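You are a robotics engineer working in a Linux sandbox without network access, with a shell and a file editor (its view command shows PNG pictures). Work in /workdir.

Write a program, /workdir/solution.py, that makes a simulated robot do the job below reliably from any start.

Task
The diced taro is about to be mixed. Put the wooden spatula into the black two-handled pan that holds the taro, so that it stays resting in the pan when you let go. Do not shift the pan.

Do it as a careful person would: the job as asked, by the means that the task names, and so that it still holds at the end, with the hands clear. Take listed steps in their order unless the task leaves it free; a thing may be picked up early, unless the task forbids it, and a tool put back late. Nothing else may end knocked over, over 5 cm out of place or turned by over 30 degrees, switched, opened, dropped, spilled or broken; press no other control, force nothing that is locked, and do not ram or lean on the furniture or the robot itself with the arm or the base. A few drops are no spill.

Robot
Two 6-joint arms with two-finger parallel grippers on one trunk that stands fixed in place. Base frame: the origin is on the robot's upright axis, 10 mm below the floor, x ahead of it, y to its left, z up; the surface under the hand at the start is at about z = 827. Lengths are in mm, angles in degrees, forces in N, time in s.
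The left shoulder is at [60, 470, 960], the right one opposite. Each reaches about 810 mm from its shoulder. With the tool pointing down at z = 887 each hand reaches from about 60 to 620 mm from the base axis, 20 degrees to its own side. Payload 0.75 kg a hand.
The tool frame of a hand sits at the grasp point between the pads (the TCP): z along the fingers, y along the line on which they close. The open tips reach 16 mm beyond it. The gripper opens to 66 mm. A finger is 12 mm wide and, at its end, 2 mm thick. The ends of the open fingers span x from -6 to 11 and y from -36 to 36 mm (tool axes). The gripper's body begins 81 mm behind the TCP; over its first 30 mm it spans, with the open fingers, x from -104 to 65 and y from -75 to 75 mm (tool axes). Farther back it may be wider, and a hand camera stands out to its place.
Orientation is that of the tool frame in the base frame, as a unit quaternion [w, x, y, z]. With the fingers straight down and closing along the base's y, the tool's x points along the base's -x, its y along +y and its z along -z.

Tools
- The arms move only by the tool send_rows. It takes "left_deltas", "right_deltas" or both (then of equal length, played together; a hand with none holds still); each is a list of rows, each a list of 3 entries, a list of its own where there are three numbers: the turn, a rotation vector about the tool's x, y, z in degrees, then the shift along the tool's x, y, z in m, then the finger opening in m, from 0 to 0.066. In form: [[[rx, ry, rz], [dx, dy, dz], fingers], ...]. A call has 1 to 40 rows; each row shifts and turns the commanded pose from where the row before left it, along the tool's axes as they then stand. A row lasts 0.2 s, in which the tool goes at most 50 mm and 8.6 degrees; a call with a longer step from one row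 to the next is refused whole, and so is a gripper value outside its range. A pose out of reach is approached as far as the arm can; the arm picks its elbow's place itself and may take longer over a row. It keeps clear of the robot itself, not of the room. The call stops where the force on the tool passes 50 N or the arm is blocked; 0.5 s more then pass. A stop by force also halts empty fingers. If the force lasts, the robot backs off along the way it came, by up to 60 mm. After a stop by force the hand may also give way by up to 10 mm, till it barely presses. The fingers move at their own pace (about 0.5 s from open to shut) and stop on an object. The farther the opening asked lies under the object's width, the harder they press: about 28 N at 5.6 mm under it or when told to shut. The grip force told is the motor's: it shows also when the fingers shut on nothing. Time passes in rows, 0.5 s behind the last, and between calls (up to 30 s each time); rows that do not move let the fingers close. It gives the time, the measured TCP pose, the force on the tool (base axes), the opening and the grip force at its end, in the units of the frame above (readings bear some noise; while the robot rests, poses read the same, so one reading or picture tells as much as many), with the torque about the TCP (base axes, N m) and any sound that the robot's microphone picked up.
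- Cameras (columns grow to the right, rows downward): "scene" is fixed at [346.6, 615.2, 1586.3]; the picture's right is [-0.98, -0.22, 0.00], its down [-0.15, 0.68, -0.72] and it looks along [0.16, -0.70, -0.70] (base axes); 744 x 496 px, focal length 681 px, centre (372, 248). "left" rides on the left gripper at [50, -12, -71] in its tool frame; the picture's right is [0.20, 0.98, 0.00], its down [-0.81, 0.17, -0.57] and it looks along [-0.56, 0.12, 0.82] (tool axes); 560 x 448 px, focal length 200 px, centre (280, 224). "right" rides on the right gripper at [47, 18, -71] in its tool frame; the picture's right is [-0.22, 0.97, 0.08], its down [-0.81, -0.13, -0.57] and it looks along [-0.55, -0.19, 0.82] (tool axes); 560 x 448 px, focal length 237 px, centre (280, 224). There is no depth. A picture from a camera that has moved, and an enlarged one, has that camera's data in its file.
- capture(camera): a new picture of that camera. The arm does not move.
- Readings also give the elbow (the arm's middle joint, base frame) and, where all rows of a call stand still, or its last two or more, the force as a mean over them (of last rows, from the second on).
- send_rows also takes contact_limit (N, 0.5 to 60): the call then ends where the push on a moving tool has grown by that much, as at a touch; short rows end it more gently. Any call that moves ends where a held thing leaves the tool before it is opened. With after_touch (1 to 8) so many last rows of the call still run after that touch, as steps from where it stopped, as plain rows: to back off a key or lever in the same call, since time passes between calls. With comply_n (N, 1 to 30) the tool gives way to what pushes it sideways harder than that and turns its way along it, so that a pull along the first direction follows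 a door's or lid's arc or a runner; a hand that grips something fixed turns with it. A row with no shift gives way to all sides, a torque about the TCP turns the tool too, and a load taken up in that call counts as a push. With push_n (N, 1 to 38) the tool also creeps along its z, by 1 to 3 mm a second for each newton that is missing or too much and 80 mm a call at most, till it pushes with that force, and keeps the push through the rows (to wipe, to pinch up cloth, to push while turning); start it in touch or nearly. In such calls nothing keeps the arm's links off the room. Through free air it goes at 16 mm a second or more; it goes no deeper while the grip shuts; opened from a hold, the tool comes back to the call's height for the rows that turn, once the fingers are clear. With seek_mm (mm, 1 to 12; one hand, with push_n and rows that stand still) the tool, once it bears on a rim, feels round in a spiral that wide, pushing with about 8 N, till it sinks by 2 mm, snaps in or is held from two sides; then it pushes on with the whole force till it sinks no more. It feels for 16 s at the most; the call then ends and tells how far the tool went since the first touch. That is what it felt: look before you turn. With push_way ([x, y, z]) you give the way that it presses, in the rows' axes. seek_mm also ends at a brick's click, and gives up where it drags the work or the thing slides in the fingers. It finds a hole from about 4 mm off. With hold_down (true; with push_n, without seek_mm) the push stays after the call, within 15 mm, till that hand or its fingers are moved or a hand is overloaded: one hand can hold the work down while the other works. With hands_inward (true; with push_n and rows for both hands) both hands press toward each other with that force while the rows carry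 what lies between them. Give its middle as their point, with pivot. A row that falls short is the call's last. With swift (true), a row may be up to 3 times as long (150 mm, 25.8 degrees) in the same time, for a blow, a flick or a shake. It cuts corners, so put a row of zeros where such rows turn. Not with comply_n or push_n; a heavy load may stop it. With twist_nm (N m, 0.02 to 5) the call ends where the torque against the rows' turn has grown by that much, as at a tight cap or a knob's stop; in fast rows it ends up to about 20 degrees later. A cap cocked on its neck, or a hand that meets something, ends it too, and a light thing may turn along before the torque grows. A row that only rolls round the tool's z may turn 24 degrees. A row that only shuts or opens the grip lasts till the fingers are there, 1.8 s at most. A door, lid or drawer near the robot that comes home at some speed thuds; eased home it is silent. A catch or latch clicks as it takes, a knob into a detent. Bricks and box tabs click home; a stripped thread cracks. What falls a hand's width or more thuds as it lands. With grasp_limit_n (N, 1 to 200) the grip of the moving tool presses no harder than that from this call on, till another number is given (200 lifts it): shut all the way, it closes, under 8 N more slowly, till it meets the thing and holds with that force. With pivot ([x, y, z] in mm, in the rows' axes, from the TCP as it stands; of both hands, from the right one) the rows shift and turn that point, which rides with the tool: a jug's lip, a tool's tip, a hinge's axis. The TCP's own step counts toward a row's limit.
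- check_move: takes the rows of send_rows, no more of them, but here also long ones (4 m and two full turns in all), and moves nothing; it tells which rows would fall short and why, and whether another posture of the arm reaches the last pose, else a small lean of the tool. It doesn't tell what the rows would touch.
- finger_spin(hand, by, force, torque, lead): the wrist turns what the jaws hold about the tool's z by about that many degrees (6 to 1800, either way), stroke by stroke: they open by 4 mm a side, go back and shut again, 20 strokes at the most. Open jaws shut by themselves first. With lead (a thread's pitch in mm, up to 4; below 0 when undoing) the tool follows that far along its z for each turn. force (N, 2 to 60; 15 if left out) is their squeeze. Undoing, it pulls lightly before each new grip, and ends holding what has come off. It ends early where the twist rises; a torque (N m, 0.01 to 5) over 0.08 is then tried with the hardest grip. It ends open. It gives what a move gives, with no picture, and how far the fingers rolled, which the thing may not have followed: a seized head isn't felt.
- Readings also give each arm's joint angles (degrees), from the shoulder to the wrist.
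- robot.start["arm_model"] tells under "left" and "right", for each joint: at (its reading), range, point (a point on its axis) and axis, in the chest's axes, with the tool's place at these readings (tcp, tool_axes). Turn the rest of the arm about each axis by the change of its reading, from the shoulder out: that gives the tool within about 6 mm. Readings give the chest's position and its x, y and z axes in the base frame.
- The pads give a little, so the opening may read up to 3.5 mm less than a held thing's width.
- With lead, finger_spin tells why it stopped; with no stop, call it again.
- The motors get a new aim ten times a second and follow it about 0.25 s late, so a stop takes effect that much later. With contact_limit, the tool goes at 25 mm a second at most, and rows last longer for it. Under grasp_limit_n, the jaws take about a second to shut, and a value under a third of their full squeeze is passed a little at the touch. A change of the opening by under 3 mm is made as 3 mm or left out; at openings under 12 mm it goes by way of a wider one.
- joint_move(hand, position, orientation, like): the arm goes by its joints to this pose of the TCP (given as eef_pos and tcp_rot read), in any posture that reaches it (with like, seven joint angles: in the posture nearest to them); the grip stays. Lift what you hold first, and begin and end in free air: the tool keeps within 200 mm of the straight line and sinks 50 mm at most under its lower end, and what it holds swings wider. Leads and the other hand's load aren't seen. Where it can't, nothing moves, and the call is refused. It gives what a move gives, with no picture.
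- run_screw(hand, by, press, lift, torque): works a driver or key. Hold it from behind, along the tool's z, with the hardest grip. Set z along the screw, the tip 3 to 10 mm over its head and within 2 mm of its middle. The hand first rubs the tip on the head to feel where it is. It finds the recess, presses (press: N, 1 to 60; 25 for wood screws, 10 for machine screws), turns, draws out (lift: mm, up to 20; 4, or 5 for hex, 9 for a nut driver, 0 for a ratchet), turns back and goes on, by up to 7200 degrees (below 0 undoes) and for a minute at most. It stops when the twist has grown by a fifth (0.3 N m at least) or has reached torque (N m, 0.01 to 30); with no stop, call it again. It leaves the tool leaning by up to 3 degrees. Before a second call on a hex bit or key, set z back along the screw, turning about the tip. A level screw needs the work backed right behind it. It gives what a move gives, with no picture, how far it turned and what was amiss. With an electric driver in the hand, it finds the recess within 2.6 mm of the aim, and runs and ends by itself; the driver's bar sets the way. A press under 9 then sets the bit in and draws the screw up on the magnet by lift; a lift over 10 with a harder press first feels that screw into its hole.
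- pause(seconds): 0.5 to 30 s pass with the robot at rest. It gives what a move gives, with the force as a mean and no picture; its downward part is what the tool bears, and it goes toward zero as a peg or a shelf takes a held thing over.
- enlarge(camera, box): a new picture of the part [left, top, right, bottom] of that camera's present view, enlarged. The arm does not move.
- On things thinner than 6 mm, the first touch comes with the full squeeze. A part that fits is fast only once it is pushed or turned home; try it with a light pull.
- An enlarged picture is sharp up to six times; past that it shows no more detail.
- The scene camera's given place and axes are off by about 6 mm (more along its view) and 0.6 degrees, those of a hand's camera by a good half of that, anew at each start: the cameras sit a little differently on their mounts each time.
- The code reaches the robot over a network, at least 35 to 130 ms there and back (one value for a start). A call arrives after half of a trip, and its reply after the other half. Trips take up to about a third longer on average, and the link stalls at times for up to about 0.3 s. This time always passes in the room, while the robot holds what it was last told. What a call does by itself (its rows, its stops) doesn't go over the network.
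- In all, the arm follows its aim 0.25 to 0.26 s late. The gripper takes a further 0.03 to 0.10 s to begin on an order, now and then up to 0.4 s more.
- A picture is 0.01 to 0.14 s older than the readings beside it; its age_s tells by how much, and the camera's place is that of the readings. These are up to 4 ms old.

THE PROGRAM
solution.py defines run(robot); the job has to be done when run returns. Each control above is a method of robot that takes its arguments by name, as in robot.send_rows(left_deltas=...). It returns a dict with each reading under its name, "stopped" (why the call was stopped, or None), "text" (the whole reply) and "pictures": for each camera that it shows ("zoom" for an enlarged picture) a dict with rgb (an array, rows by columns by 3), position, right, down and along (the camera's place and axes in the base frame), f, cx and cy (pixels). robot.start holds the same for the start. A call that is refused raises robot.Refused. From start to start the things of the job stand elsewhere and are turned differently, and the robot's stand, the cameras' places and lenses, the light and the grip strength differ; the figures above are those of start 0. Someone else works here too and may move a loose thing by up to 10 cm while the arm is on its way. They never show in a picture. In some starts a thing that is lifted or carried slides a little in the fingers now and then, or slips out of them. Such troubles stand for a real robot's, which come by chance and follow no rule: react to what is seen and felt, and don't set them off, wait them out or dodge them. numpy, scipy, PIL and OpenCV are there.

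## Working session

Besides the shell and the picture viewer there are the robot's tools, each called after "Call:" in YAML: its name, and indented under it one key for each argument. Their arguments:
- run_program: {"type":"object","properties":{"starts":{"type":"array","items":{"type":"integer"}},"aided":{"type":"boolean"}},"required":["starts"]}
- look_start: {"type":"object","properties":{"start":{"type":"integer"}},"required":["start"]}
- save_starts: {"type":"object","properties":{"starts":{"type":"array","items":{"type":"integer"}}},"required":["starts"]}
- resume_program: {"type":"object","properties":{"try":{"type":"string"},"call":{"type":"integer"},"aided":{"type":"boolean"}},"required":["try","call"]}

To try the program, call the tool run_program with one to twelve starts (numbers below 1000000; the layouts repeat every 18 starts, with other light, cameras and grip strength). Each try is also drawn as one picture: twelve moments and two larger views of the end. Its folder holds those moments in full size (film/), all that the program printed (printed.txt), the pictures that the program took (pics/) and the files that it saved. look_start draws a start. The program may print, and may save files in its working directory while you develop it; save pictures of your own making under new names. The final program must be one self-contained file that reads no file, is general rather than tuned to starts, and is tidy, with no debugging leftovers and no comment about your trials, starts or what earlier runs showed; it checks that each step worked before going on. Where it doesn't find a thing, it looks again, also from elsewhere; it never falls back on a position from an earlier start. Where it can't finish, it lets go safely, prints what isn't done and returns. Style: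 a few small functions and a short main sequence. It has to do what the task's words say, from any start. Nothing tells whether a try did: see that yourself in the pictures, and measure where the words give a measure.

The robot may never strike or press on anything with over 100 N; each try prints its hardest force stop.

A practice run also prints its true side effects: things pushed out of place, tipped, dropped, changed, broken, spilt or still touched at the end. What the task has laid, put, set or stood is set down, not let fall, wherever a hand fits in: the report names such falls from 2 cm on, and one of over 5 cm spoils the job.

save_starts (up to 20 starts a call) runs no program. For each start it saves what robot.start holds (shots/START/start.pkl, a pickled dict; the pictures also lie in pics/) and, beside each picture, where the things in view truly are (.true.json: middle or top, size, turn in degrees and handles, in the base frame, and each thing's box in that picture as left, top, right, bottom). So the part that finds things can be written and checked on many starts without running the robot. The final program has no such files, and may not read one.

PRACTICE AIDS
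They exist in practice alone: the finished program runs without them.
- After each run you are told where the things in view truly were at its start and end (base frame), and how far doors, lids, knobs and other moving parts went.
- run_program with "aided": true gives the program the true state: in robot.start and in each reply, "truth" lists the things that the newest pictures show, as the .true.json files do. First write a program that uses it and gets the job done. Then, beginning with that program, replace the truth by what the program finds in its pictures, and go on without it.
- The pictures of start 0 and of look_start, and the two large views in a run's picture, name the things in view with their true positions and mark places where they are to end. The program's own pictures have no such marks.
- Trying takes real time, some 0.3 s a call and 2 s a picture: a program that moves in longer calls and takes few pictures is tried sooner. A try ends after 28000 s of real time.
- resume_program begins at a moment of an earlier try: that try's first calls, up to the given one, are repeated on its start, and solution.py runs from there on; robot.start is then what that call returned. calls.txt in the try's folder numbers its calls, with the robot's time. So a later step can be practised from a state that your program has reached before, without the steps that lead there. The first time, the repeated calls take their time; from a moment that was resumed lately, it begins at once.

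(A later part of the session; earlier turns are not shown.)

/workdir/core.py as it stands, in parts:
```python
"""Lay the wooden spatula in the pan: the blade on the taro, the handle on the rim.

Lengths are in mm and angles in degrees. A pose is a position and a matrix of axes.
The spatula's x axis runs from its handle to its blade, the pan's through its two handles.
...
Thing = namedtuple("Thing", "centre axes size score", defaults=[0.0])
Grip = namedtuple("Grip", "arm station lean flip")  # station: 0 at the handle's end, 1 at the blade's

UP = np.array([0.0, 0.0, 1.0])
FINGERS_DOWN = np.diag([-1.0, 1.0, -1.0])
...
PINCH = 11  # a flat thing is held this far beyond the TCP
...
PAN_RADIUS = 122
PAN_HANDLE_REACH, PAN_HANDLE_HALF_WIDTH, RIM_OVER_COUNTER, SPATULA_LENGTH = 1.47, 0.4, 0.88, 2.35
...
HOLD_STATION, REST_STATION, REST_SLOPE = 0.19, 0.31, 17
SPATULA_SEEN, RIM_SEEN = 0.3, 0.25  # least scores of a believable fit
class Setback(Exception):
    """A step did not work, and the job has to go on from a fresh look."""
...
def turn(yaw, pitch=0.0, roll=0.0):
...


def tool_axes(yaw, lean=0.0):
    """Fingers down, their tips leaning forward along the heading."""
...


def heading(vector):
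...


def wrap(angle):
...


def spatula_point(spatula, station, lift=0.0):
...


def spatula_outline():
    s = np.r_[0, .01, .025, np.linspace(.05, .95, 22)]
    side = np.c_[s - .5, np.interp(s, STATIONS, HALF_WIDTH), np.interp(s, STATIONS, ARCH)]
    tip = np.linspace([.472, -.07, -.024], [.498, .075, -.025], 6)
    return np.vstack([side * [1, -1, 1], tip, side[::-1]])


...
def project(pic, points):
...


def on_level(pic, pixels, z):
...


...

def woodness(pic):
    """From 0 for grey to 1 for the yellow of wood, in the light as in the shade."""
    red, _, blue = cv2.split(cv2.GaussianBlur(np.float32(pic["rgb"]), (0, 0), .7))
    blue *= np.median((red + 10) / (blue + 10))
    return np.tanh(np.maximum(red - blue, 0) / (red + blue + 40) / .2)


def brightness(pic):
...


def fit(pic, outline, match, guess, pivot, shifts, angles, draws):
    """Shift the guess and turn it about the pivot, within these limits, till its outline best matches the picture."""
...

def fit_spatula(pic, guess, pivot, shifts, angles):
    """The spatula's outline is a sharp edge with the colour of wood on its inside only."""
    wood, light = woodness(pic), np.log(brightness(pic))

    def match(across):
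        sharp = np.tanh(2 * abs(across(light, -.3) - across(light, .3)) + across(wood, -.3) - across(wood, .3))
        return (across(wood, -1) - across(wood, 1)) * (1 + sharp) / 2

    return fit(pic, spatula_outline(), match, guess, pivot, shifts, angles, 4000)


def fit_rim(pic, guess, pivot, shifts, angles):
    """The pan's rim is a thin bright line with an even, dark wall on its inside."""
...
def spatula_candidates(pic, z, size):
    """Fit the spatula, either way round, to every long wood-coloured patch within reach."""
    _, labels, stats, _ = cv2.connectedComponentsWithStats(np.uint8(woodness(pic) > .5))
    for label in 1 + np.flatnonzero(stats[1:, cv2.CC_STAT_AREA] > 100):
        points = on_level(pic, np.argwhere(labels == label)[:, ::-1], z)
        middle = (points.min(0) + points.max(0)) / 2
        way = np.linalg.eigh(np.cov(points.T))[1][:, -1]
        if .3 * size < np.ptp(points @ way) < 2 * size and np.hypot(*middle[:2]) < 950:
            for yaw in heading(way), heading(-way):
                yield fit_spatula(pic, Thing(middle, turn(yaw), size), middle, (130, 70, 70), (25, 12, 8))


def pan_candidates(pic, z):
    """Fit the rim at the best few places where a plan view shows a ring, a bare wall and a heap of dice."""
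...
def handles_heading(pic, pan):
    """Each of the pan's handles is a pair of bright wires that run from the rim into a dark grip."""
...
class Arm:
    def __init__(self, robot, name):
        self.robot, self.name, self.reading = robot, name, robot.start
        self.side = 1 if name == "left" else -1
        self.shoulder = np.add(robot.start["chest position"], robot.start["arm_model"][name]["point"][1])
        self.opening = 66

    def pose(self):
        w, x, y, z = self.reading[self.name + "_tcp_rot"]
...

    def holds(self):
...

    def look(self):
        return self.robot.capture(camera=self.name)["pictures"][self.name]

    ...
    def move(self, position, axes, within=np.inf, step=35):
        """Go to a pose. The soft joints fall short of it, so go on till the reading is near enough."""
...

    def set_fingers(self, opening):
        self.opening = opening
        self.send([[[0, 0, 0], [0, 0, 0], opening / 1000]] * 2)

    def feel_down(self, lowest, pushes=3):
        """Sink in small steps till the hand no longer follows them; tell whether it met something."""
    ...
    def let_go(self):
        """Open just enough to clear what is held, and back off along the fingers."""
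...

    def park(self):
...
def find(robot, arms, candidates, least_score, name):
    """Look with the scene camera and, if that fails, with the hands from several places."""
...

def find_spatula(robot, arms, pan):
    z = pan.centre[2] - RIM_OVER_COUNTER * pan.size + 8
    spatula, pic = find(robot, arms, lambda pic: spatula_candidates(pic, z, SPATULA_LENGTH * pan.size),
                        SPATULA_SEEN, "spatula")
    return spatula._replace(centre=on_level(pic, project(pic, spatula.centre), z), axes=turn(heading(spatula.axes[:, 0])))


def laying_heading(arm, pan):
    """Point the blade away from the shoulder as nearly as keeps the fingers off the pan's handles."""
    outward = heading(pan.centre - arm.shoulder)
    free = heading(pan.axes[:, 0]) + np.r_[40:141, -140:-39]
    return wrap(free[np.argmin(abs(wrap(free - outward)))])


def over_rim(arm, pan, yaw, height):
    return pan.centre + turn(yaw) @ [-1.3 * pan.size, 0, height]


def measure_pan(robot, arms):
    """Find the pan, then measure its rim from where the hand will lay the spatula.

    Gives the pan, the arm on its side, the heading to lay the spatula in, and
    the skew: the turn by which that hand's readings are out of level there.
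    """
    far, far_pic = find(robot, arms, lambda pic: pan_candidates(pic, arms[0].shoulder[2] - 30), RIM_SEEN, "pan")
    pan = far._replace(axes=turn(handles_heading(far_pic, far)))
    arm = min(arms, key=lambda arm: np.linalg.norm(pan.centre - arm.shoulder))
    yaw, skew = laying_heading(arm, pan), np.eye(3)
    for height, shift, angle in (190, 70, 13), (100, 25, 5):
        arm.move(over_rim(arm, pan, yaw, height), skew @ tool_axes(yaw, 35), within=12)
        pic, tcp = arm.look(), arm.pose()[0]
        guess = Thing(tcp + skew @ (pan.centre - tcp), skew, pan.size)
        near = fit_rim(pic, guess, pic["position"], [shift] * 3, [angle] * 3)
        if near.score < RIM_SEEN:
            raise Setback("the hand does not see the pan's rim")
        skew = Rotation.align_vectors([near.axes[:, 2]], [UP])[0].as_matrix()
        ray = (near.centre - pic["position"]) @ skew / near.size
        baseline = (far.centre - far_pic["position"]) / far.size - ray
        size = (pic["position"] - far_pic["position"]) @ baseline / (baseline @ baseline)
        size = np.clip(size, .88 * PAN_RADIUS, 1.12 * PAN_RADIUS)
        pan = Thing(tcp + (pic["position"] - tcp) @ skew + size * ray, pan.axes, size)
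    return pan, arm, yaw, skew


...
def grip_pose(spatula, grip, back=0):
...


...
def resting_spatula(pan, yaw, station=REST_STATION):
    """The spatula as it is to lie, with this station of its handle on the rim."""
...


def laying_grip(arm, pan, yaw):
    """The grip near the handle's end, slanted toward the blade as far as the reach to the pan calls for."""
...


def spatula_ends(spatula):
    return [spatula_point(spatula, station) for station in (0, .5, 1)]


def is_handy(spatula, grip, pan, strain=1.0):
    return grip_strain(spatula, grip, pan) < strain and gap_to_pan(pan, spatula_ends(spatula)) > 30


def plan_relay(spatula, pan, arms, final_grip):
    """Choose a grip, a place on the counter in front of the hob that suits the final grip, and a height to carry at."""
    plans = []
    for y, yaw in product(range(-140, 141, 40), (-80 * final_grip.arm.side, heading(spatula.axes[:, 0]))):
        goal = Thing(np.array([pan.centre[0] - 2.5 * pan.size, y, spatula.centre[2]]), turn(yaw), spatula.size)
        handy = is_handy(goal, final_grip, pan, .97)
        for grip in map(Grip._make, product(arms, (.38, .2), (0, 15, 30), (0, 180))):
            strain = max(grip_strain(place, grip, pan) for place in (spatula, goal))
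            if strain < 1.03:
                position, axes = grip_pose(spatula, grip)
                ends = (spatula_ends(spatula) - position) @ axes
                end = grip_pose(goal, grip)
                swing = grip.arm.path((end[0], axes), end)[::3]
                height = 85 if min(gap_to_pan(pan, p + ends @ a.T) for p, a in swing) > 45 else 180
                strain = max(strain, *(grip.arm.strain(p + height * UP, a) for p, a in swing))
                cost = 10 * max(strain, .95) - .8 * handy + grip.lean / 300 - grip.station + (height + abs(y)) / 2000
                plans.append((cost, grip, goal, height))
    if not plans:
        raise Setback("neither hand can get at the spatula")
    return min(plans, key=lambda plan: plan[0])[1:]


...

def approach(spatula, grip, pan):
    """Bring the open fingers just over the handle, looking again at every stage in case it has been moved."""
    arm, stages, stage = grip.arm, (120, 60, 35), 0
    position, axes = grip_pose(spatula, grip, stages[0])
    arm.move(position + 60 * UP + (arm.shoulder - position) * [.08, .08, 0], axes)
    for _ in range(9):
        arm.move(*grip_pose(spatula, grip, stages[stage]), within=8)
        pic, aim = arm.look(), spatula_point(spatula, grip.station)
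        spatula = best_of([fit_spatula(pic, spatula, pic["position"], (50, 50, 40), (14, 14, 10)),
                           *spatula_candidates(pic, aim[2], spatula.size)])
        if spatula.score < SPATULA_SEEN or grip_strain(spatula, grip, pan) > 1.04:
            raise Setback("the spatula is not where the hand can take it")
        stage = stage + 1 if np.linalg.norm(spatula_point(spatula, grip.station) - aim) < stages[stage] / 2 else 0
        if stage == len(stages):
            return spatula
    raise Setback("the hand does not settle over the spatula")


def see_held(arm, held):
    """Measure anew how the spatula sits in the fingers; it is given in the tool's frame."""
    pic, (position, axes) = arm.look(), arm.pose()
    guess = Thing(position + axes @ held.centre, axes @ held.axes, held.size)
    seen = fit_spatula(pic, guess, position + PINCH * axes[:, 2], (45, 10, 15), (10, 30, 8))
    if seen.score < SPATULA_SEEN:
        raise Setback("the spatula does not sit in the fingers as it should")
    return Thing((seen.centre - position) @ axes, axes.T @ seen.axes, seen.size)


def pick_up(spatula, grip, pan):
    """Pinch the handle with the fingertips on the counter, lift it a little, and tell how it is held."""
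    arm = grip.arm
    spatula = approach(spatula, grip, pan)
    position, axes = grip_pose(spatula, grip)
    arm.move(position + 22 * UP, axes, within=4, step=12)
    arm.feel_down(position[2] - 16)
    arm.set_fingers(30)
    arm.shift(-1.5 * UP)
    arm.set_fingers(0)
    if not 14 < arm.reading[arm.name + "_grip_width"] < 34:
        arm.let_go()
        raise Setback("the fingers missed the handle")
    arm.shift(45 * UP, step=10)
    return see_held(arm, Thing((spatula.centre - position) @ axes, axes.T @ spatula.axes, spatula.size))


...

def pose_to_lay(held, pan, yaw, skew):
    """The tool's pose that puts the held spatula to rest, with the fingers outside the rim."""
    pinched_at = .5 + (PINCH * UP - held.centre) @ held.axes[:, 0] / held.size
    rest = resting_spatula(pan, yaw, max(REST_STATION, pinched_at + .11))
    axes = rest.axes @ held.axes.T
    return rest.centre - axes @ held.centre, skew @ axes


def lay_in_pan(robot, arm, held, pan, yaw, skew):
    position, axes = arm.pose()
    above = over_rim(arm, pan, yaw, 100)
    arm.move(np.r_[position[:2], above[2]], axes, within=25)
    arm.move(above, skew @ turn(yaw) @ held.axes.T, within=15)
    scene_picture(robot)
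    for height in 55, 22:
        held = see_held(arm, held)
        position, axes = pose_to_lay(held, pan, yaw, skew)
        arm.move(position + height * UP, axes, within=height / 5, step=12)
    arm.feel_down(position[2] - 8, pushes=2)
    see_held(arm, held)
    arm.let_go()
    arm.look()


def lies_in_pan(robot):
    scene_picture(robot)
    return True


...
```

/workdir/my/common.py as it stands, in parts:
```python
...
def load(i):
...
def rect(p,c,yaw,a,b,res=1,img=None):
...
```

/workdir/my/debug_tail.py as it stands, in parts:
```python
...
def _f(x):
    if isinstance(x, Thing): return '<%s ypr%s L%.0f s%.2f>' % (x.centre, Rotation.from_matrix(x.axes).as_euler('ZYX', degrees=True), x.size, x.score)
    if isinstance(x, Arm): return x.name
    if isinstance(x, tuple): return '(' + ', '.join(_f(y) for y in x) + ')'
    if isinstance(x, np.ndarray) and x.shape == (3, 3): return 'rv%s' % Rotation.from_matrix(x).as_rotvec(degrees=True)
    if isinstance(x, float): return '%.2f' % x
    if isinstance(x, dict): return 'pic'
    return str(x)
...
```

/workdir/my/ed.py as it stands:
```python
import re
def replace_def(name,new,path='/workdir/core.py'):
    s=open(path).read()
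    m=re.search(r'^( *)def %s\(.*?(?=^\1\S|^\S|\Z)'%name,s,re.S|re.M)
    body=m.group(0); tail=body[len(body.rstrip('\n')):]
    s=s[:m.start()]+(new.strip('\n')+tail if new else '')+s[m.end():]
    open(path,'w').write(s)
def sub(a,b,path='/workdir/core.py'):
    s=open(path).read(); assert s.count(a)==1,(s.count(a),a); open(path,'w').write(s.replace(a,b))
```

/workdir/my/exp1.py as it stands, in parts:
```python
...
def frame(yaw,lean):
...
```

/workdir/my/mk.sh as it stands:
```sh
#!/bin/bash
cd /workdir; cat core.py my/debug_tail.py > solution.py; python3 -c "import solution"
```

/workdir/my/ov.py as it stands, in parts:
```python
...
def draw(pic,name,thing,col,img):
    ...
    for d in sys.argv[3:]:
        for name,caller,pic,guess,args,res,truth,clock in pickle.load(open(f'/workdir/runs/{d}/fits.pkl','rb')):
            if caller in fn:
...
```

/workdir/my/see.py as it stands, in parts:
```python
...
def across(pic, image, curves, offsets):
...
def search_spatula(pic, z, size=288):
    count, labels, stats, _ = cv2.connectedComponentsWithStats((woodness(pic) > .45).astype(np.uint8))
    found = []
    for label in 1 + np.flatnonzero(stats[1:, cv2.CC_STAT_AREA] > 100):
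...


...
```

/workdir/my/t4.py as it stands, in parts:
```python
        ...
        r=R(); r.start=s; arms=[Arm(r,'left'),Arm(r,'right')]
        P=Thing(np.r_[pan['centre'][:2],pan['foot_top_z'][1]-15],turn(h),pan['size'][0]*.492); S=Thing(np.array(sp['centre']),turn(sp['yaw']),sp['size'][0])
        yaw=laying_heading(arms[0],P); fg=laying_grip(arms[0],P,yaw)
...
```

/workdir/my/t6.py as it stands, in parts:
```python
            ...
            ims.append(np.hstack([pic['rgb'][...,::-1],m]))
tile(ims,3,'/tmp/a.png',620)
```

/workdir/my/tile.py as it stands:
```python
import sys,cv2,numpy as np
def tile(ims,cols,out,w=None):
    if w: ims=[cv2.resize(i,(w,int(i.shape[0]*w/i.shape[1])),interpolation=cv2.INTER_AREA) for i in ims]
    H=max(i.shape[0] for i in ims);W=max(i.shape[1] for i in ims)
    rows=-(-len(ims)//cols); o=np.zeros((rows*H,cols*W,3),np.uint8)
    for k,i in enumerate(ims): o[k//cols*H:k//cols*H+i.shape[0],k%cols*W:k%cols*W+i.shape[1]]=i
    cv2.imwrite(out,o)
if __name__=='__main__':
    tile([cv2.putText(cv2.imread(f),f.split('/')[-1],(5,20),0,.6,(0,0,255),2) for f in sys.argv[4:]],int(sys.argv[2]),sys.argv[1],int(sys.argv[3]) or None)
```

```bash
cd /workdir/my && cat > e1.py <<'EOF'
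from ed import *
replace_def('woodness','''
def woodness(pic):
    """About 0 for grey and 1 for the yellow of wood, in the light as in the shade."""
    red, _, blue = cv2.split(cv2.GaussianBlur(np.float32(pic["rgb"]), (0, 0), .7))
    blue *= np.median((red + 10) / (blue + 10))
    return 4 * (red - blue) / cv2.dilate(red + blue + 40, np.ones((9, 9)))
''')
replace_def('fit_spatula','''
def fit_spatula(pic, guess, pivot, shifts, angles):
    """The spatula's outline is a sharp edge with the colour of wood on its inside only."""
    wood, light = woodness(pic), brightness(pic)

    def match(across):
        edge = 2 * abs(across(light, -.27) - across(light, .27)) / across(light, -1)
        outside = across(wood, 1)
        return np.tanh(2 * (across(wood, -1) - outside)) * (1 + np.tanh(edge)) / 2 - np.clip(outside - .4, 0, .5)

    return fit(pic, spatula_outline(), match, guess, pivot, shifts, angles, 4000)
''')
sub("woodness(pic) > .5","woodness(pic) > .4")
EOF
python3 e1.py; export OMP_NUM_THREADS=1 OPENBLAS_NUM_THREADS=1;  time python3 t7.py core scene
```

```text
none []
min [  0.   -24.33 -26.04  -4.96   0.5    0.14 -37.09   2.  ] 
max [79.   21.58 15.94  2.11  0.83  0.4   8.64  8.  ] 
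mean [ 39.5   -1.35  -2.8   -0.44   0.72   0.25 -12.31   2.25] 
sd [23.09  9.64 10.28  1.33  0.07  0.04  9.87  0.86]
[[  3.     1.56   8.17  -1.45   0.5    0.29  -6.08   2.  ]
 [  8.    -5.45 -26.04   0.89   0.58   0.28 -16.29   4.  ]
 [  2.     4.62  -1.62  -4.27   0.61   0.27 -25.18   2.  ]
 [ 59.    -8.64   7.68  -0.6    0.54   0.2   -2.82   2.  ]
 [ 49.    -0.05  -1.01   0.44   0.63   0.3   -3.9    2.  ]
 [ 45.     1.5   -1.     1.37   0.58   0.24  -6.8    2.  ]
 [ 56.    -4.84  -3.14  -3.85   0.67   0.31 -25.11   2.  ]
 [ 23.    -4.81 -14.31   0.49   0.76   0.4  -14.8    2.  ]]
real	0m12.570s
user	0m23.190s
sys	0m1.295s
```

```bash
cd /workdir/my && cat > t8.py <<'EOF'
from common import *
import core
from ov import draw
from scipy.spatial.transform import Rotation
ims=[]
want=sys.argv[1]
for d in sys.argv[2:]:
    last=None
    for name,caller,pic,guess,args,res,truth,clock in pickle.load(open(f'/workdir/runs/{d}/fits.pkl','rb')):
        if caller=='approach': first=None
        if caller==want and clock!=last:
            last=clock; g=core.Thing(*guess); R=np.c_[pic['right'],pic['down'],pic['along']]
            if caller=='see_held':
                if first is None: first=((g.centre-pic['position'])@R,R.T@g.axes)
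                g=g._replace(centre=pic['position']+R@first[0],axes=R@first[1])
                args=(args[0],(35,8,6),(6,30,8))
            r=core.fit_spatula(pic,g,*args)
            S=truth['wooden spatula']
            print(d,clock,'s%.2f'%r.score,'range err %.1f (old %.1f)'%tuple(np.linalg.norm(c-pic['position'])-np.linalg.norm(S['centre']-np.array(pic['position'])) for c in (r.centre,res[0])),'shift',(r.centre-args[0])@r.axes-(g.centre-args[0])@g.axes,'ypr',Rotation.from_matrix(g.axes.T@r.axes).as_euler('ZYX',degrees=True), 'others',[round(t.score,2) for t in core.spatula_candidates(pic,g.centre[2],g.size)] if caller=='approach' else '')
            img=pic['rgb'][...,::-1].copy()
            draw(pic,name,g,(255,0,0),img); draw(pic,name,r,(0,255,0),img)
            cv2.putText(img,f'{d} {clock:.0f} s{r.score:.2f}',(105,20),0,.6,(0,0,255),2); ims.append(img[:400,100:460])
tile(ims,5,'/tmp/a.png',330)
EOF
python3 t8.py approach 009_start3 009_start0 009_start23; python3 t8.py see_held 009_start3 009_start0 009_start23
```

```text
009_start3 15.2 s0.75 range err -14.9 (old -14.5) shift [-2.8 -9.7  3.7] ypr [0.5 0.2 0.3] others [np.float64(0.27), np.float64(0.75)]
009_start3 16.6 s0.76 range err -12.2 (old -13.8) shift [ 2.3 -4.8 -0.5] ypr [-0.2  0.3  2.1] others [np.float64(0.29), np.float64(0.76)]
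009_start3 17.8 s0.76 range err -10.8 (old -13.3) shift [3.1 0.5 0.5] ypr [-0.   0.3 -0.3] others [np.float64(0.4), np.float64(0.76)]
009_start3 46.8 s0.75 range err -15.0 (old -15.0) shift [-1.8 -4.8  3.7] ypr [-0.4  0.3 -0.4] others [np.float64(0.27), np.float64(0.75)]
009_start3 48.2 s0.76 range err -14.6 (old -14.0) shift [ 0.9 -0.2  0.3] ypr [-0.   0.2 -0.3] others [np.float64(0.29), np.float64(0.76)]
009_start3 49.4 s0.76 range err -11.3 (old -13.0) shift [ 3.   0.4 -0.2] ypr [-0.2 -0.1  0.1] others [np.float64(0.38), np.float64(0.76)]
009_start0 15.5 s0.66 range err 2.3 (old 0.2) shift [ -1.9   7.1 -10. ] ypr [-7.1 -0.9  0.3] others [np.float64(0.21), np.float64(0.66)]
009_start0 17.0 s0.63 range err 0.4 (old 1.7) shift [5.9 0.6 3.6] ypr [0.2 1.4 0. ] others [np.float64(0.2), np.float64(0.63)]
009_start0 18.2 s0.64 range err 0.4 (old 0.9) shift [ 2.5 -1.   4.2] ypr [0.  1.2 0.8] others [np.float64(0.22), np.float64(0.64)]
009_start0 83.4 s0.52 range err -19.8 (old -20.7) shift [-13.   -6.6  -1.6] ypr [ 4.2  0.1 -2. ] others [np.float64(0.3), np.float64(0.53)]
009_start0 85.7 s0.55 range err -17.9 (old -18.8) shift [-0.1  4.6 -5.5] ypr [ 0.4 -0.2  1.1] others [np.float64(0.33), np.float64(0.55)]
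009_start0 87.7 s0.52 range err -15.9 (old -20.9) shift [ 1.9 -1.3 -5.3] ypr [-0.  -0.5  3.4] others [np.float64(0.34), np.float64(0.52)]
009_start23 16.7 s0.57 range err 6.0 (old 5.6) shift [  7.9   5.8 -19. ] ypr [ 0.   1.8 -0.1] others [np.float64(0.57), np.float64(0.23)]
009_start23 19.0 s0.56 range err 3.9 (old 2.9) shift [4.1 0.7 1.7] ypr [ 0.3  0.8 -0.8] others [np.float64(0.55), np.float64(0.28)]
009_start23 20.1 s0.55 range err 7.4 (old 6.7) shift [-2.8 -1.9 -4.7] ypr [0.3 0.5 1.2] others [np.float64(0.55), np.float64(0.28)]
009_start23 81.7 s0.36 range err 12.5 (old 17.3) shift [ 31.2 -15.1  13.4] ypr [ 0.2  4.  -0.6] others [np.float64(0.24), np.float64(0.38)]
009_start23 83.3 s0.43 range err 10.6 (old 10.7) shift [-11.6  -3.3  -6.7] ypr [ 2.1 -3.   1.4] others [np.float64(0.3), np.float64(0.43)]
009_start23 84.3 s0.45 range err 9.5 (old 7.6) shift [-3.5  3.8 -2.9] ypr [ 0.5 -1.4 -1.8] others [np.float64(0.32), np.float64(0.45)]
009_start3 69.9 s0.46 range err -9.2 (old 39.5) shift [-4.4  3.5  2.3] ypr [-0.3  3.3  0.8] others 
009_start3 74.1 s0.40 range err -14.6 (old 57.3) shift [-11.5   3.3  -1. ] ypr [ 0.2  8.9 -1.9] others 
009_start3 76.9 s0.48 range err -12.8 (old 64.2) shift [-9.4  3.2 -1.7] ypr [0.  9.1 1. ] others 
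009_start3 97.4 s0.43 range err -14.1 (old 59.2) shift [-10.9   3.7  -1.2] ypr [ 0.5  6.5 -2.1] others 
009_start0 38.6 s0.51 range err 25.4 (old 31.4) shift [27.3 -1.1  4.5] ypr [-3.   2.2  3.3] others 
009_start0 108.1 s0.39 range err -19.5 (old -20.1) shift [-2.7  3.1  1.6] ypr [-0.6 -2.1 -0.2] others 
009_start0 113.7 s0.48 range err -15.8 (old -15.9) shift [-3.8  3.7  0.3] ypr [ 0.3 -1.9 -2.4] others 
009_start0 115.5 s0.56 range err -16.2 (old -17.3) shift [-2.3  3.5  0.7] ypr [-0.7 -2.6 -2.3] others 
009_start0 131.1 s0.53 range err -11.5 (old 16.0) shift [ 1.3  3.8 -0.5] ypr [ 2.  -5.2 -0.4] others 
009_start23 41.4 s0.50 range err 6.7 (old 5.7) shift [-2.4 -3.2  2.6] ypr [-0.4  0.2 -0.2] others 
009_start23 102.3 s0.42 range err 4.5 (old 2.8) shift [-11.   -0.1   0.6] ypr [3.2 2.  4.5] others 
009_start23 106.8 s0.50 range err -5.0 (old 23.6) shift [-9.4  1.8 -0.2] ypr [ 0.4 -9.7  0. ] others 
009_start23 108.1 s0.61 range err -2.1 (old 24.4) shift [-7.   1.7  1.9] ypr [ 0.8 -9.2  3.3] others 
009_start23 120.0 s0.56 range err -2.1 (old 36.3) shift [-7.4  1.8  0.8] ypr [ -0.2 -11.    2.5] others 
```

View /tmp/a.png

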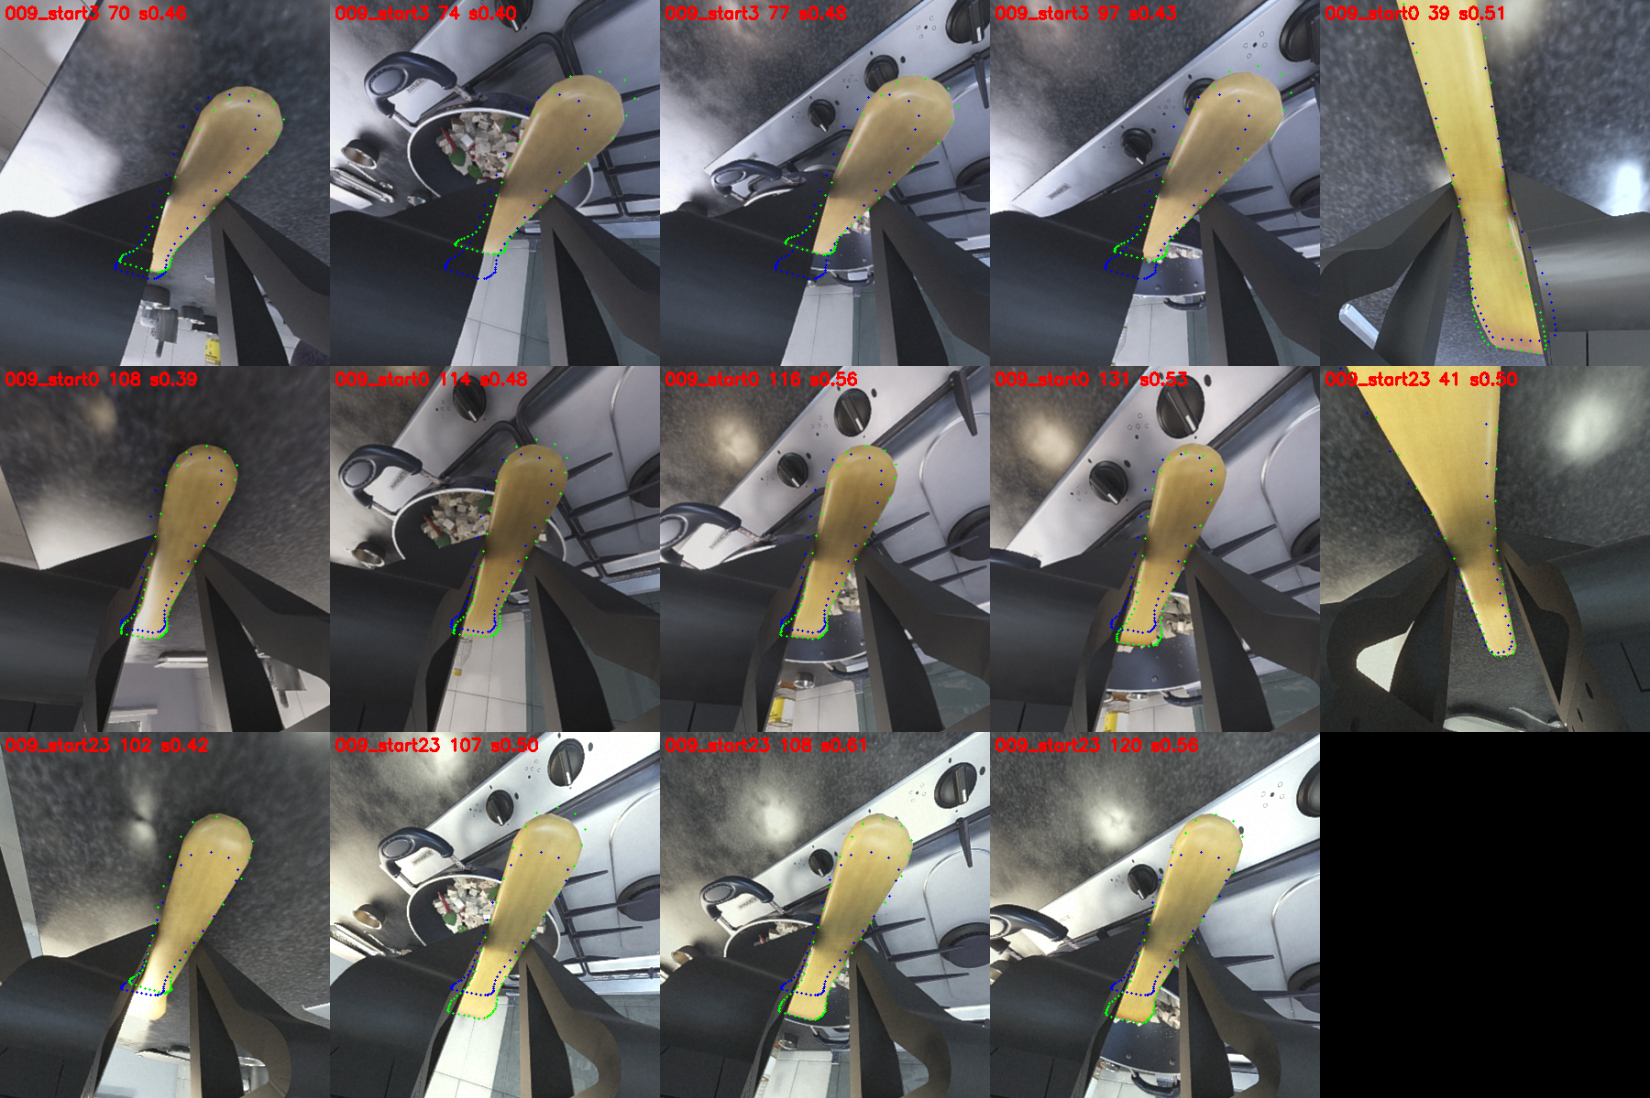

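```bash
cd /workdir/my && cat > t9.py <<'EOF'
from common import *
ims=[]
for i in (0,3,13,7,11,5):
    s,S,P=load(i); c=np.array([P['centre'][0]-150,P['centre'][1]-150,S['foot_top_z'][0]])
    im=rect(s['pictures']['scene'],c,-90,600,420,2)
    def px(x,y): return int((c[1]-y+600)/2),int((c[0]-x+420)/2)
    for dx in range(-500,1,100): cv2.putText(im,str(dx),px(P['centre'][0]+dx,-350),0,.4,(0,0,255),1); cv2.circle(im,px(P['centre'][0]+dx,0),2,(0,255,0),-1)
    for y in range(-300,301,100): cv2.circle(im,px(P['centre'][0]-300,y),2,(0,255,255),-1)
    cv2.putText(im,f"{i} P{np.array(P['centre'],int)}",(5,20),0,.6,(0,0,255),2)
    ims.append(im)
tile(ims,3,'/tmp/a.png')
for t in json.load(open('/workdir/shots/0/pics/000_scene.true.json'))['things']: print(t['name'],t.get('centre',t.get('top')),t['size'])
EOF
python3 t9.py
```

```text
wooden spatula [409.0, -100.0, 835.0] [285.0, 57.0, 16.0]
black kadai pan [684.0, 141.0, 902.0] [247.0, 358.0, 92.0]Traceback (most recent call last):
  File "/workdir/my/t9.py", line 12, in <module>
    for t in json.load(open('/workdir/shots/0/pics/000_scene.true.json'))['things']: print(t['name'],t.get('centre',t.get('top')),t['size'])
                                                                                                                                  ~^^^^^^^^
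KeyError: 'size'
```

View /tmp/a.png

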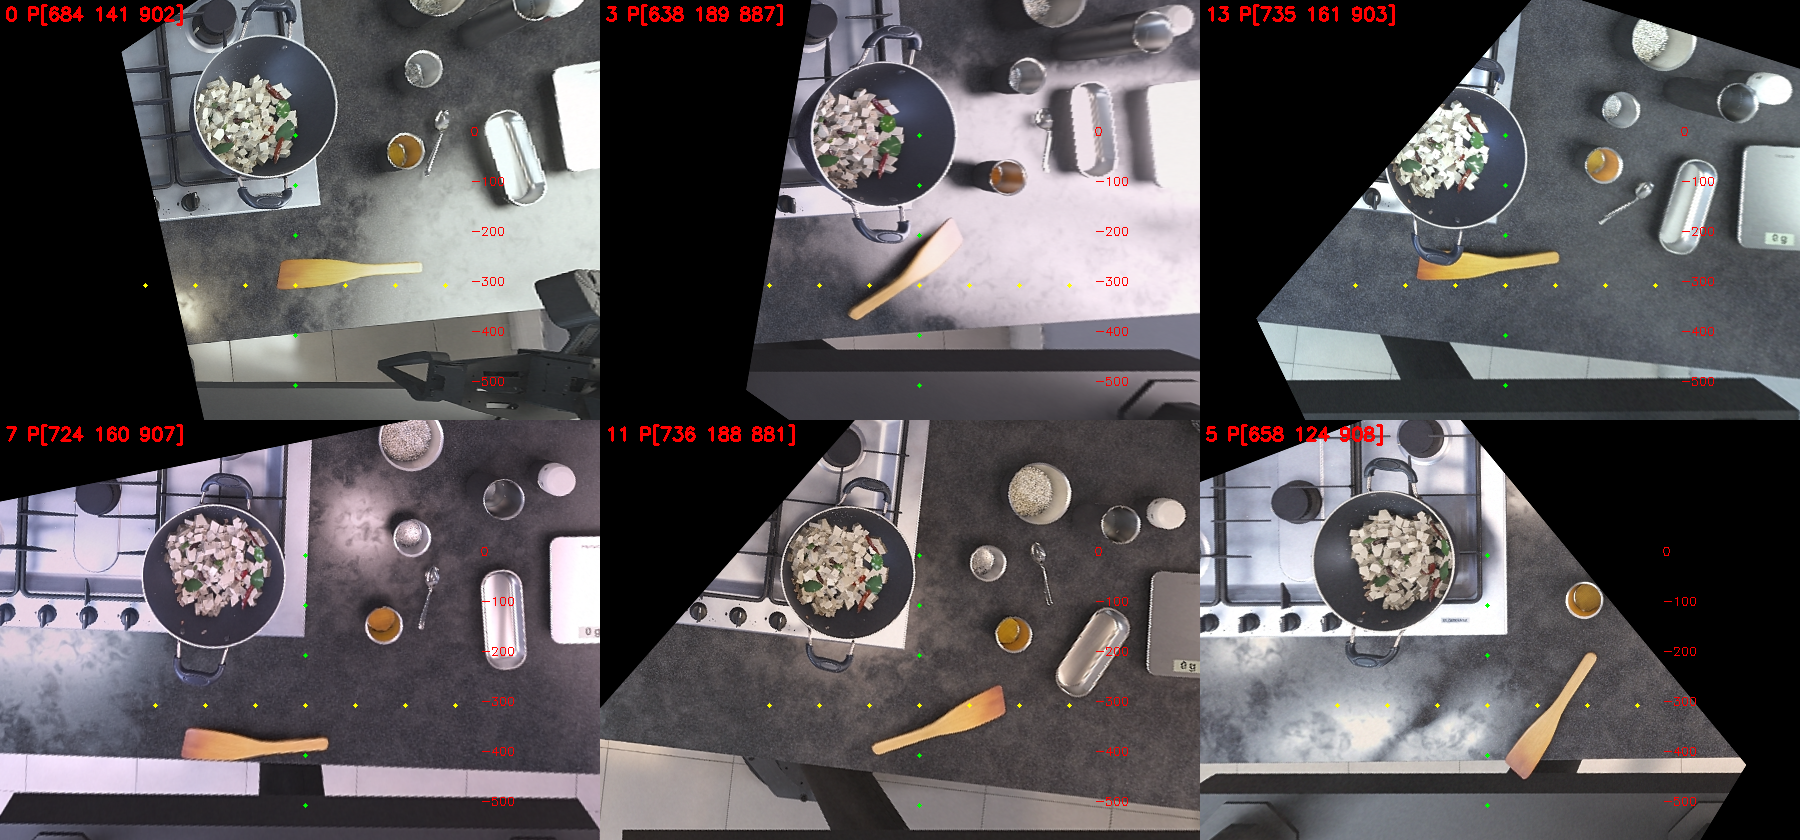

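```bash
cd /workdir/my && cat > t9.py <<'EOF'
from common import *
import core
outs=[]
for rot in (0,1):
    acc=0;n=0
    for i in range(80):
        s,S,P=load(i); pic=s['pictures']['scene']; a=rot*core.wrap(2*(P['yaw']+90))/2
        c=np.array([*P['centre'][:2],S['foot_top_z'][0]+8])+core.turn(a)@[-150,-150,0]
        e=cv2.morphologyEx(np.log(cv2.medianBlur(core.brightness(pic),3)),cv2.MORPH_GRADIENT,np.ones((3,3)))>.35
        e=e&~(cv2.dilate(np.uint8(core.woodness(pic)>.4),np.ones((13,13)))>0)
        acc=acc+rect(pic,c,-90+a,600,420,1.4,np.float32(e)); n=n+rect(pic,c,-90+a,600,420,1.4,np.ones(e.shape,np.float32))
    im=cv2.cvtColor(np.uint8(np.sqrt(np.clip(acc/25,0,1))*255),cv2.COLOR_GRAY2BGR)
    def px(x,y): return int((-150-y+600)/1.4),int((-150-x+420)/1.4)
    for x in range(-500,1,100):
        for y in range(-600,301,100): cv2.circle(im,px(x,y),2,(0,0,255),-1)
    for y in range(-600,301,100): cv2.putText(im,str(y),px(-300,y),0,.4,(0,255,255),1)
    outs.append(im)
tile(outs,2,'/tmp/a.png')
print(np.array([[i,*(np.array(load(i)[1]['centre'])-load(i)[2]['centre'])[:2],load(i)[1]['yaw'],load(i)[2]['yaw'],*load(i)[2]['centre']] for i in range(18)]))
EOF
python3 t9.py
```

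```text
[[   0. -275. -241.   93.  -84.  684.  141.  902.]
 [   1. -301. -268. -171.  -89.  661.  160.  919.]
 [   2. -317.  -95. -165.  -94.  711.  182.  918.]
 [   3. -275. -166.  -51.  -86.  638.  189.  887.]
 [   4. -230. -264.  179.  -84.  693.  181.  909.]
 [   5. -322. -262.  146.  -89.  658.  124.  908.]
 [   6. -327.  -98. -120.  -96.  711.  177.  879.]
 [   7. -382.  -71.   91.  -91.  724.  160.  907.]
 [   8. -330. -212.   63.  -89.  636.  126.  913.]
 [   9. -364. -118. -124.  -97.  722.  171.  902.]
 [  10. -305. -223. -121.  -97.  727.  151.  889.]
 [  11. -324. -215.  -69.  -97.  736.  188.  881.]
 [  12. -365. -150.   75.  -94.  698.   82.  882.]
 [  13. -254. -131.   94.  -96.  735.  161.  903.]
 [  14. -291. -223.  151.  -94.  697.  111.  918.]
 [  15. -331. -187. -102.  -88.  705.  184.  890.]
 [  16. -265. -184.  -80.  -96.  694.   88.  890.]
 [  17. -298. -190.   49.  -94.  700.  108.  897.]]
```

View /tmp/a.png

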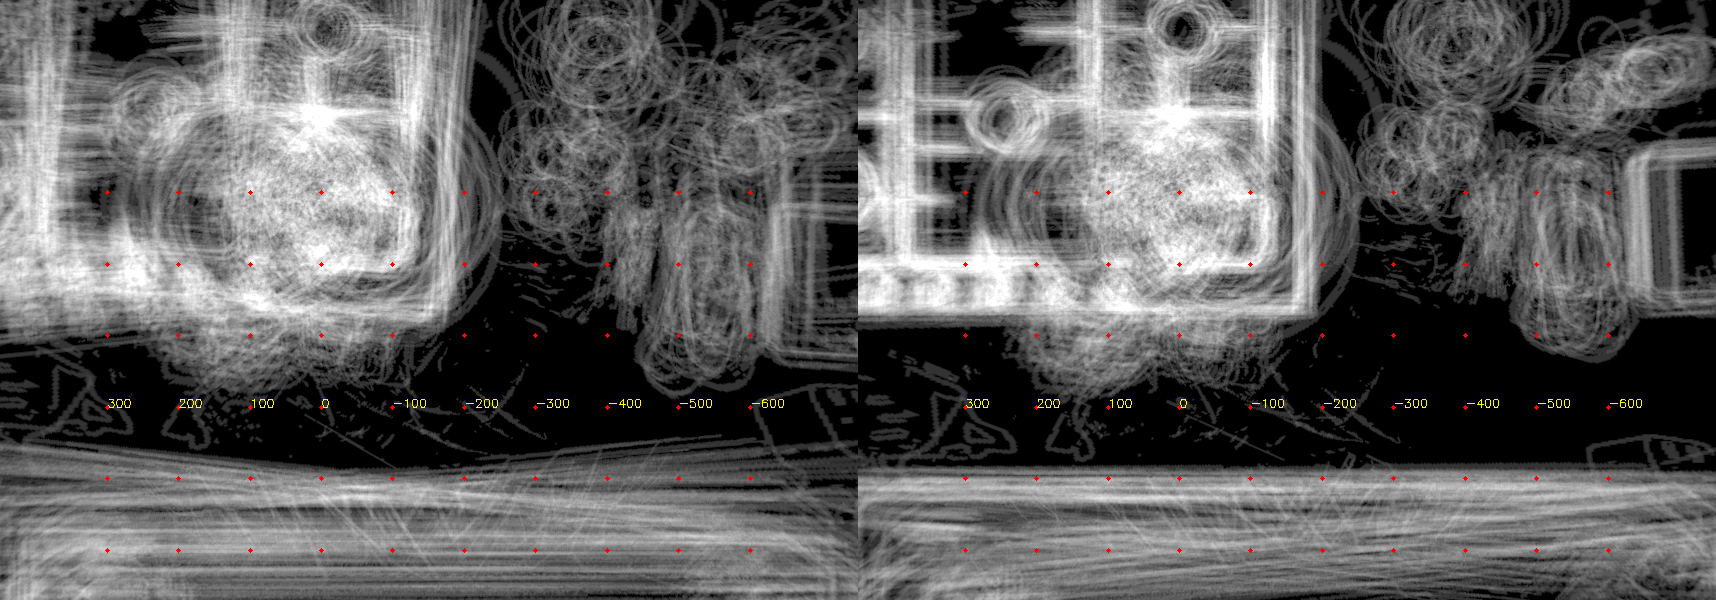

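```bash
cd /workdir/my && cat > e2.py <<'EOF'
from ed import *
sub('''Grip = namedtuple("Grip", "arm station lean flip")  # station: 0 at the handle's end, 1 at the blade's
''','''Grip = namedtuple("Grip", "arm station lean flip")  # station: 0 at the handle's end, 1 at the blade's
Site = namedtuple("Site", "pan arm yaw skew views")
''')
sub("middle, (130, 70, 70), (25, 12, 8))","middle, (130, 70, 70), (25, 30, 8))")
replace_def('find_spatula','''
def find_spatula(robot, arms, pan):
    """Unless it is clearly propped up on something, the spatula lies flat on the counter."""
    z = pan.centre[2] - RIM_OVER_COUNTER * pan.size + 8
    spatula, pic = find(robot, arms, lambda pic: spatula_candidates(pic, z, SPATULA_LENGTH * pan.size),
                        SPATULA_SEEN, "spatula")
    if spatula.centre[2] > z + 40:
        return spatula
    end, middle, tip = on_level(pic, project(pic, spatula_ends(spatula)), z)
    return spatula._replace(centre=middle, axes=turn(heading(tip - end)))
''')
replace_def('spatula_ends','')
sub('''def spatula_outline():''','''def spatula_ends(spatula):
    return np.array([spatula_point(spatula, station) for station in (0, .5, 1)])


def spatula_outline():''')
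replace_def('measure_pan','''
def see_rim(arm, pan, skew, shifts, angles):
    pic, tcp = arm.look(), arm.pose()[0]
    return pic, fit_rim(pic, Thing(tcp + skew @ (pan.centre - tcp), skew, pan.size), pic["position"], shifts, angles)


def measure_pan(robot, arms):
    """Find the pan, then measure its rim from where the hand will lay the spatula.

    Gives the pan, the arm on its side, the heading to lay the spatula in, the skew (the turn by
    which that hand's readings are out of level there) and the pictures, each with the rim it shows.
    """
    far, far_pic = find(robot, arms, lambda pic: pan_candidates(pic, arms[0].shoulder[2] - 30), RIM_SEEN, "pan")
    pan = far._replace(axes=turn(handles_heading(far_pic, far)))
    arm = min(arms, key=lambda arm: np.linalg.norm(pan.centre - arm.shoulder))
    yaw, skew, views = laying_heading(arm, pan), np.eye(3), [(far_pic, far)]
    for height, shift, angle in (190, 70, 13), (100, 25, 5):
        arm.move(over_rim(pan, yaw, height), skew @ tool_axes(yaw, 35), within=12)
        (pic, near), tcp = see_rim(arm, pan, skew, [shift] * 3, [angle] * 3), arm.pose()[0]
        if near.score < RIM_SEEN:
            raise Setback("the hand does not see the pan's rim")
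        skew = Rotation.align_vectors([near.axes[:, 2]], [UP])[0].as_matrix()
        ray = (near.centre - pic["position"]) @ skew / near.size
        baseline = (far.centre - far_pic["position"]) / far.size - ray
        size = (pic["position"] - far_pic["position"]) @ baseline / (baseline @ baseline)
        size = np.clip(size, .88 * PAN_RADIUS, 1.12 * PAN_RADIUS)
        pan = Thing(tcp + (pic["position"] - tcp) @ skew + size * ray, pan.axes, size)
        views.append((pic, near))
    return Site(pan, arm, yaw, skew, views)


def lies_in_pan(pic, rim):
    """Whether the spatula's middle and its blade's tip are both seen inside the rim."""
    for spatula in spatula_candidates(pic, rim.centre[2], SPATULA_LENGTH * rim.size):
        _, middle, tip = on_level(pic, project(pic, spatula_ends(spatula)), rim.centre[2]) - rim.centre
        if spatula.score > SPATULA_SEEN and max(np.linalg.norm(middle), np.linalg.norm(tip)) < .95 * rim.size:
            return True
    return False
''')
sub("def over_rim(arm, pan, yaw, height):","def over_rim(pan, yaw, height):")
sub('''    plans = []
    for y, yaw in product(range(-140, 141, 40), (-80 * final_grip.arm.side, heading(spatula.axes[:, 0]))):
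        goal = Thing(np.array([pan.centre[0] - 2.5 * pan.size, y, spatula.centre[2]]), turn(yaw), spatula.size)
''','''    plans, side = [], final_grip.arm.side
    for aside, yaw in product(np.arange(0, 2.2, .3), (-65 * side, -80 * side, heading(spatula.axes[:, 0]))):
        centre = pan.centre - pan.size * np.array([2.45, aside * side, RIM_OVER_COUNTER]) + 8 * UP
        goal = Thing(centre, turn(yaw), spatula.size)
''')
sub("(height + abs(y)) / 2000","(height + abs(centre[1])) / 2000")
replace_def('see_held','''
def see_held(grip, size):
    """Measure how the spatula has slid or tilted in the fingers, and give it in the tool's frame."""
    pic, (position, axes) = grip.arm.look(), grip.arm.pose()
    meant_position, meant_axes = grip_pose(Thing(np.zeros(3), np.eye(3), size), grip)
    guess = Thing(position - axes @ meant_axes.T @ meant_position, axes @ meant_axes.T, size)
    seen = fit_spatula(pic, guess, position + PINCH * axes[:, 2], (45, 8, 8), (8, 35, 10))
    if seen.score < SPATULA_SEEN:
        raise Setback("the spatula does not sit in the fingers as it should")
    return Thing((seen.centre - position) @ axes, axes.T @ seen.axes, size)
''')
replace_def('pick_up','''
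def pick_up(spatula, grip, pan):
    """Pinch the handle with the fingertips just touching the counter, and lift it a little."""
    arm = grip.arm
    position, axes = grip_pose(approach(spatula, grip, pan), grip)
    arm.opening = 52
    arm.move(position + 20 * UP, axes, within=4, step=12)
    if arm.feel_down(position[2] - 16):
        arm.shift(3 * UP)
    arm.set_fingers(0)
    if not 14 < arm.reading[arm.name + "_grip_width"] < 34:
        arm.let_go()
        raise Setback("the fingers missed the handle")
    arm.taken_at = arm.pose()
    arm.shift(45 * UP, step=10)
''')
replace_def('relay','''
def set_down(arm, position, axes, height):
    """Carry the spatula at this height to a pose on the counter, and let go once it bears."""
    arm.rise_to(position[2] + height)
    arm.move(position + height * UP, arm.pose()[1], within=20)
    arm.move(position + height * UP, axes)
    arm.move(position + 30 * UP, axes, within=8, step=15)
    if not arm.feel_down(position[2] - 40):
        raise Setback("there is no counter under the spatula")
    arm.let_go()
''')
replace_def('pose_to_lay','''
def pose_to_lay(held, site):
    """The tool's pose that puts the held spatula to rest, with the fingers outside the rim."""
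    pinched_at = .5 + (PINCH * UP - held.centre) @ held.axes[:, 0] / held.size
    if pinched_at > REST_STATION:
        raise Setback("the spatula is held too short to reach into the pan")
    rest = resting_spatula(site.pan, site.yaw, max(REST_STATION, pinched_at + .11))
    axes = rest.axes @ held.axes.T
    return rest.centre - axes @ held.centre, site.skew @ axes
''')
replace_def('lay_in_pan','''
def lay_in_pan(grip, size, site):
    """Carry the spatula level over the rim, dip its blade, lower it till it bears, and let go."""
    arm, above = grip.arm, over_rim(site.pan, site.yaw, 100)
    arm.rise_to(above[2])
    arm.move(above, site.skew @ turn(site.yaw) @ see_held(grip, size).axes.T, within=15)
    see_rim(arm, site.pan, site.skew, (110, 110, 8), (0, 2, 2))
    for height in 55, 22:
        position, axes = pose_to_lay(see_held(grip, size), site)
        arm.move(position + height * UP, axes, within=height / 5, step=12)
    if np.linalg.norm(arm.pose()[0] - position - height * UP) > 20:
        raise Setback("the hand does not get to the pan")
    arm.feel_down(position[2] - 8, pushes=2)
    arm.let_go()
''')
s=open('/workdir/core.py').read()
s=s[:s.index('def lies_in_pan(robot):')]+'''def clear_hands(arms):
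    """Put back whatever a hand still holds, and draw both hands out of the way."""
    for arm in arms:
        if arm.holds():
            set_down(arm, *arm.taken_at, 200)
        arm.park()


def next_step(robot, arms):
    """Look into the pan. Unless the spatula rests there, lay it in, or first move it to where that can be done."""
    clear_hands(arms)
    site = measure_pan(robot, arms)
    clear_hands(arms)
    if any(lies_in_pan(*view) for view in site.views):
        return True
    spatula, grip = find_spatula(robot, arms, site.pan), laying_grip(site.arm, site.pan, site.yaw)
    if is_handy(spatula, grip, site.pan):
        pick_up(spatula, grip, site.pan)
        lay_in_pan(grip, spatula.size, site)
    else:
        grip, goal, height = plan_relay(spatula, site.pan, arms, grip)
        pick_up(spatula, grip, site.pan)
        set_down(grip.arm, *grip_pose(goal, grip), height)
    return False


def run(robot):
    arms = [Arm(robot, "left"), Arm(robot, "right")]
    for _ in range(10):
        try:
            if next_step(robot, arms):
                print("The spatula rests in the pan.")
                return
        except (Setback, robot.Refused) as setback:
            print("Setback:", setback)
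    try:
        clear_hands(arms)
    except (Setback, robot.Refused) as setback:
        print("The hands are not clear:", setback)
    print("Not done: the spatula was not seen resting in the pan.")
'''
s=s.replace('\n\n\n\n\n','\n\n\n').replace('\n\n\n\n','\n\n\n')
open('/workdir/core.py','w').write(s)
sub("        self.opening = 66\n\n    def pose","        self.opening, self.taken_at = 66, None\n\n    def pose")
sub('''    def set_fingers(self, opening):''','''    def rise_to(self, z):
        position, axes = self.pose()
        if position[2] < z - 25:
            self.move(np.r_[position[:2], z], axes, within=25)

    def set_fingers(self, opening):''')
EOF
python3 e2.py; sed -i "s/if isinstance(x, dict): return 'pic'/if isinstance(x, (dict, list)): return 'pic'/" debug_tail.py; ./mk.sh; cat t4.py; export OMP_NUM_THREADS=1 OPENBLAS_NUM_THREADS=1; python3 t7.py core scene
```

```text
from common import *
import core
from core import *
import time,inspect
exec(inspect.getsource(handles_heading).replace('.argmax()','').replace('handles_heading','hv'))
class R: pass
for i,(p,c,h,l) in enumerate(pickle.load(open('pans.pkl','rb'))):
    s,sp,pan=load(i); c=Thing(*c)
    v=hv(p,c); k=np.argmax(v)
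    far=abs(wrap(2*(np.arange(180)-h)))/2>12
    out=f'{i} handle err {wrap(2*(k-h))/2:.0f} {v[~far].max():.2f}/{v[far].max():.2f}'
    if i<18:
        r=R(); r.start=s; arms=[Arm(r,'left'),Arm(r,'right')]
        P=Thing(np.r_[pan['centre'][:2],pan['foot_top_z'][1]-15],turn(h),pan['size'][0]*.492); S=Thing(np.array(sp['centre']),turn(sp['yaw']),sp['size'][0])
        yaw=laying_heading(arms[0],P); fg=laying_grip(arms[0],P,yaw)
        out+=f' yaw {yaw:.0f} lean {fg.lean} strain {grip_strain(S,fg,P):.2f}'
        if not is_handy(S,fg,P):
            t=time.time();g,goal,hh=plan_relay(S,P,arms,fg); out+=f' RELAY {g.arm.name} {g[1:]} {goal.centre} {heading(goal.axes[:,0]):.0f} h{hh} {grip_strain(S,g,P):.2f} {grip_strain(goal,g,P):.2f} then {grip_strain(goal,fg,P):.2f}'
        print(out)
    elif v[~far].max()<2*v[far].max(): print(out)
none []
min [  0.   -24.85 -25.61 -19.66   0.51   0.14 -50.62   2.  ] 
max [79.   21.52 28.17  3.3   0.83  0.41  7.62  8.  ] 
mean [ 39.5   -1.59  -2.58  -0.75   0.72   0.28 -15.59   2.25] 
sd [23.09  9.73 10.8   2.69  0.07  0.04 11.89  0.86]
[[  3.   -15.66  28.17 -19.66   0.52   0.32 -33.77   2.  ]
 [ 13.     3.82   6.57  -2.55   0.69   0.4  -27.14   2.  ]
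 [  8.    -4.96 -25.61   1.66   0.58   0.28 -23.75   4.  ]
 [  2.     5.14  -1.85  -5.17   0.61   0.29 -34.9    2.  ]
 [ 59.    -8.3    7.39  -1.45   0.54   0.21  -5.48   2.  ]
 [ 49.    -0.03  -1.27  -0.02   0.63   0.3    2.51   2.  ]
 [ 45.     1.39  -0.92   1.59   0.58   0.24 -10.     2.  ]
 [ 56.    -5.07  -3.36  -4.3    0.67   0.33 -30.01   2.  ]]
```

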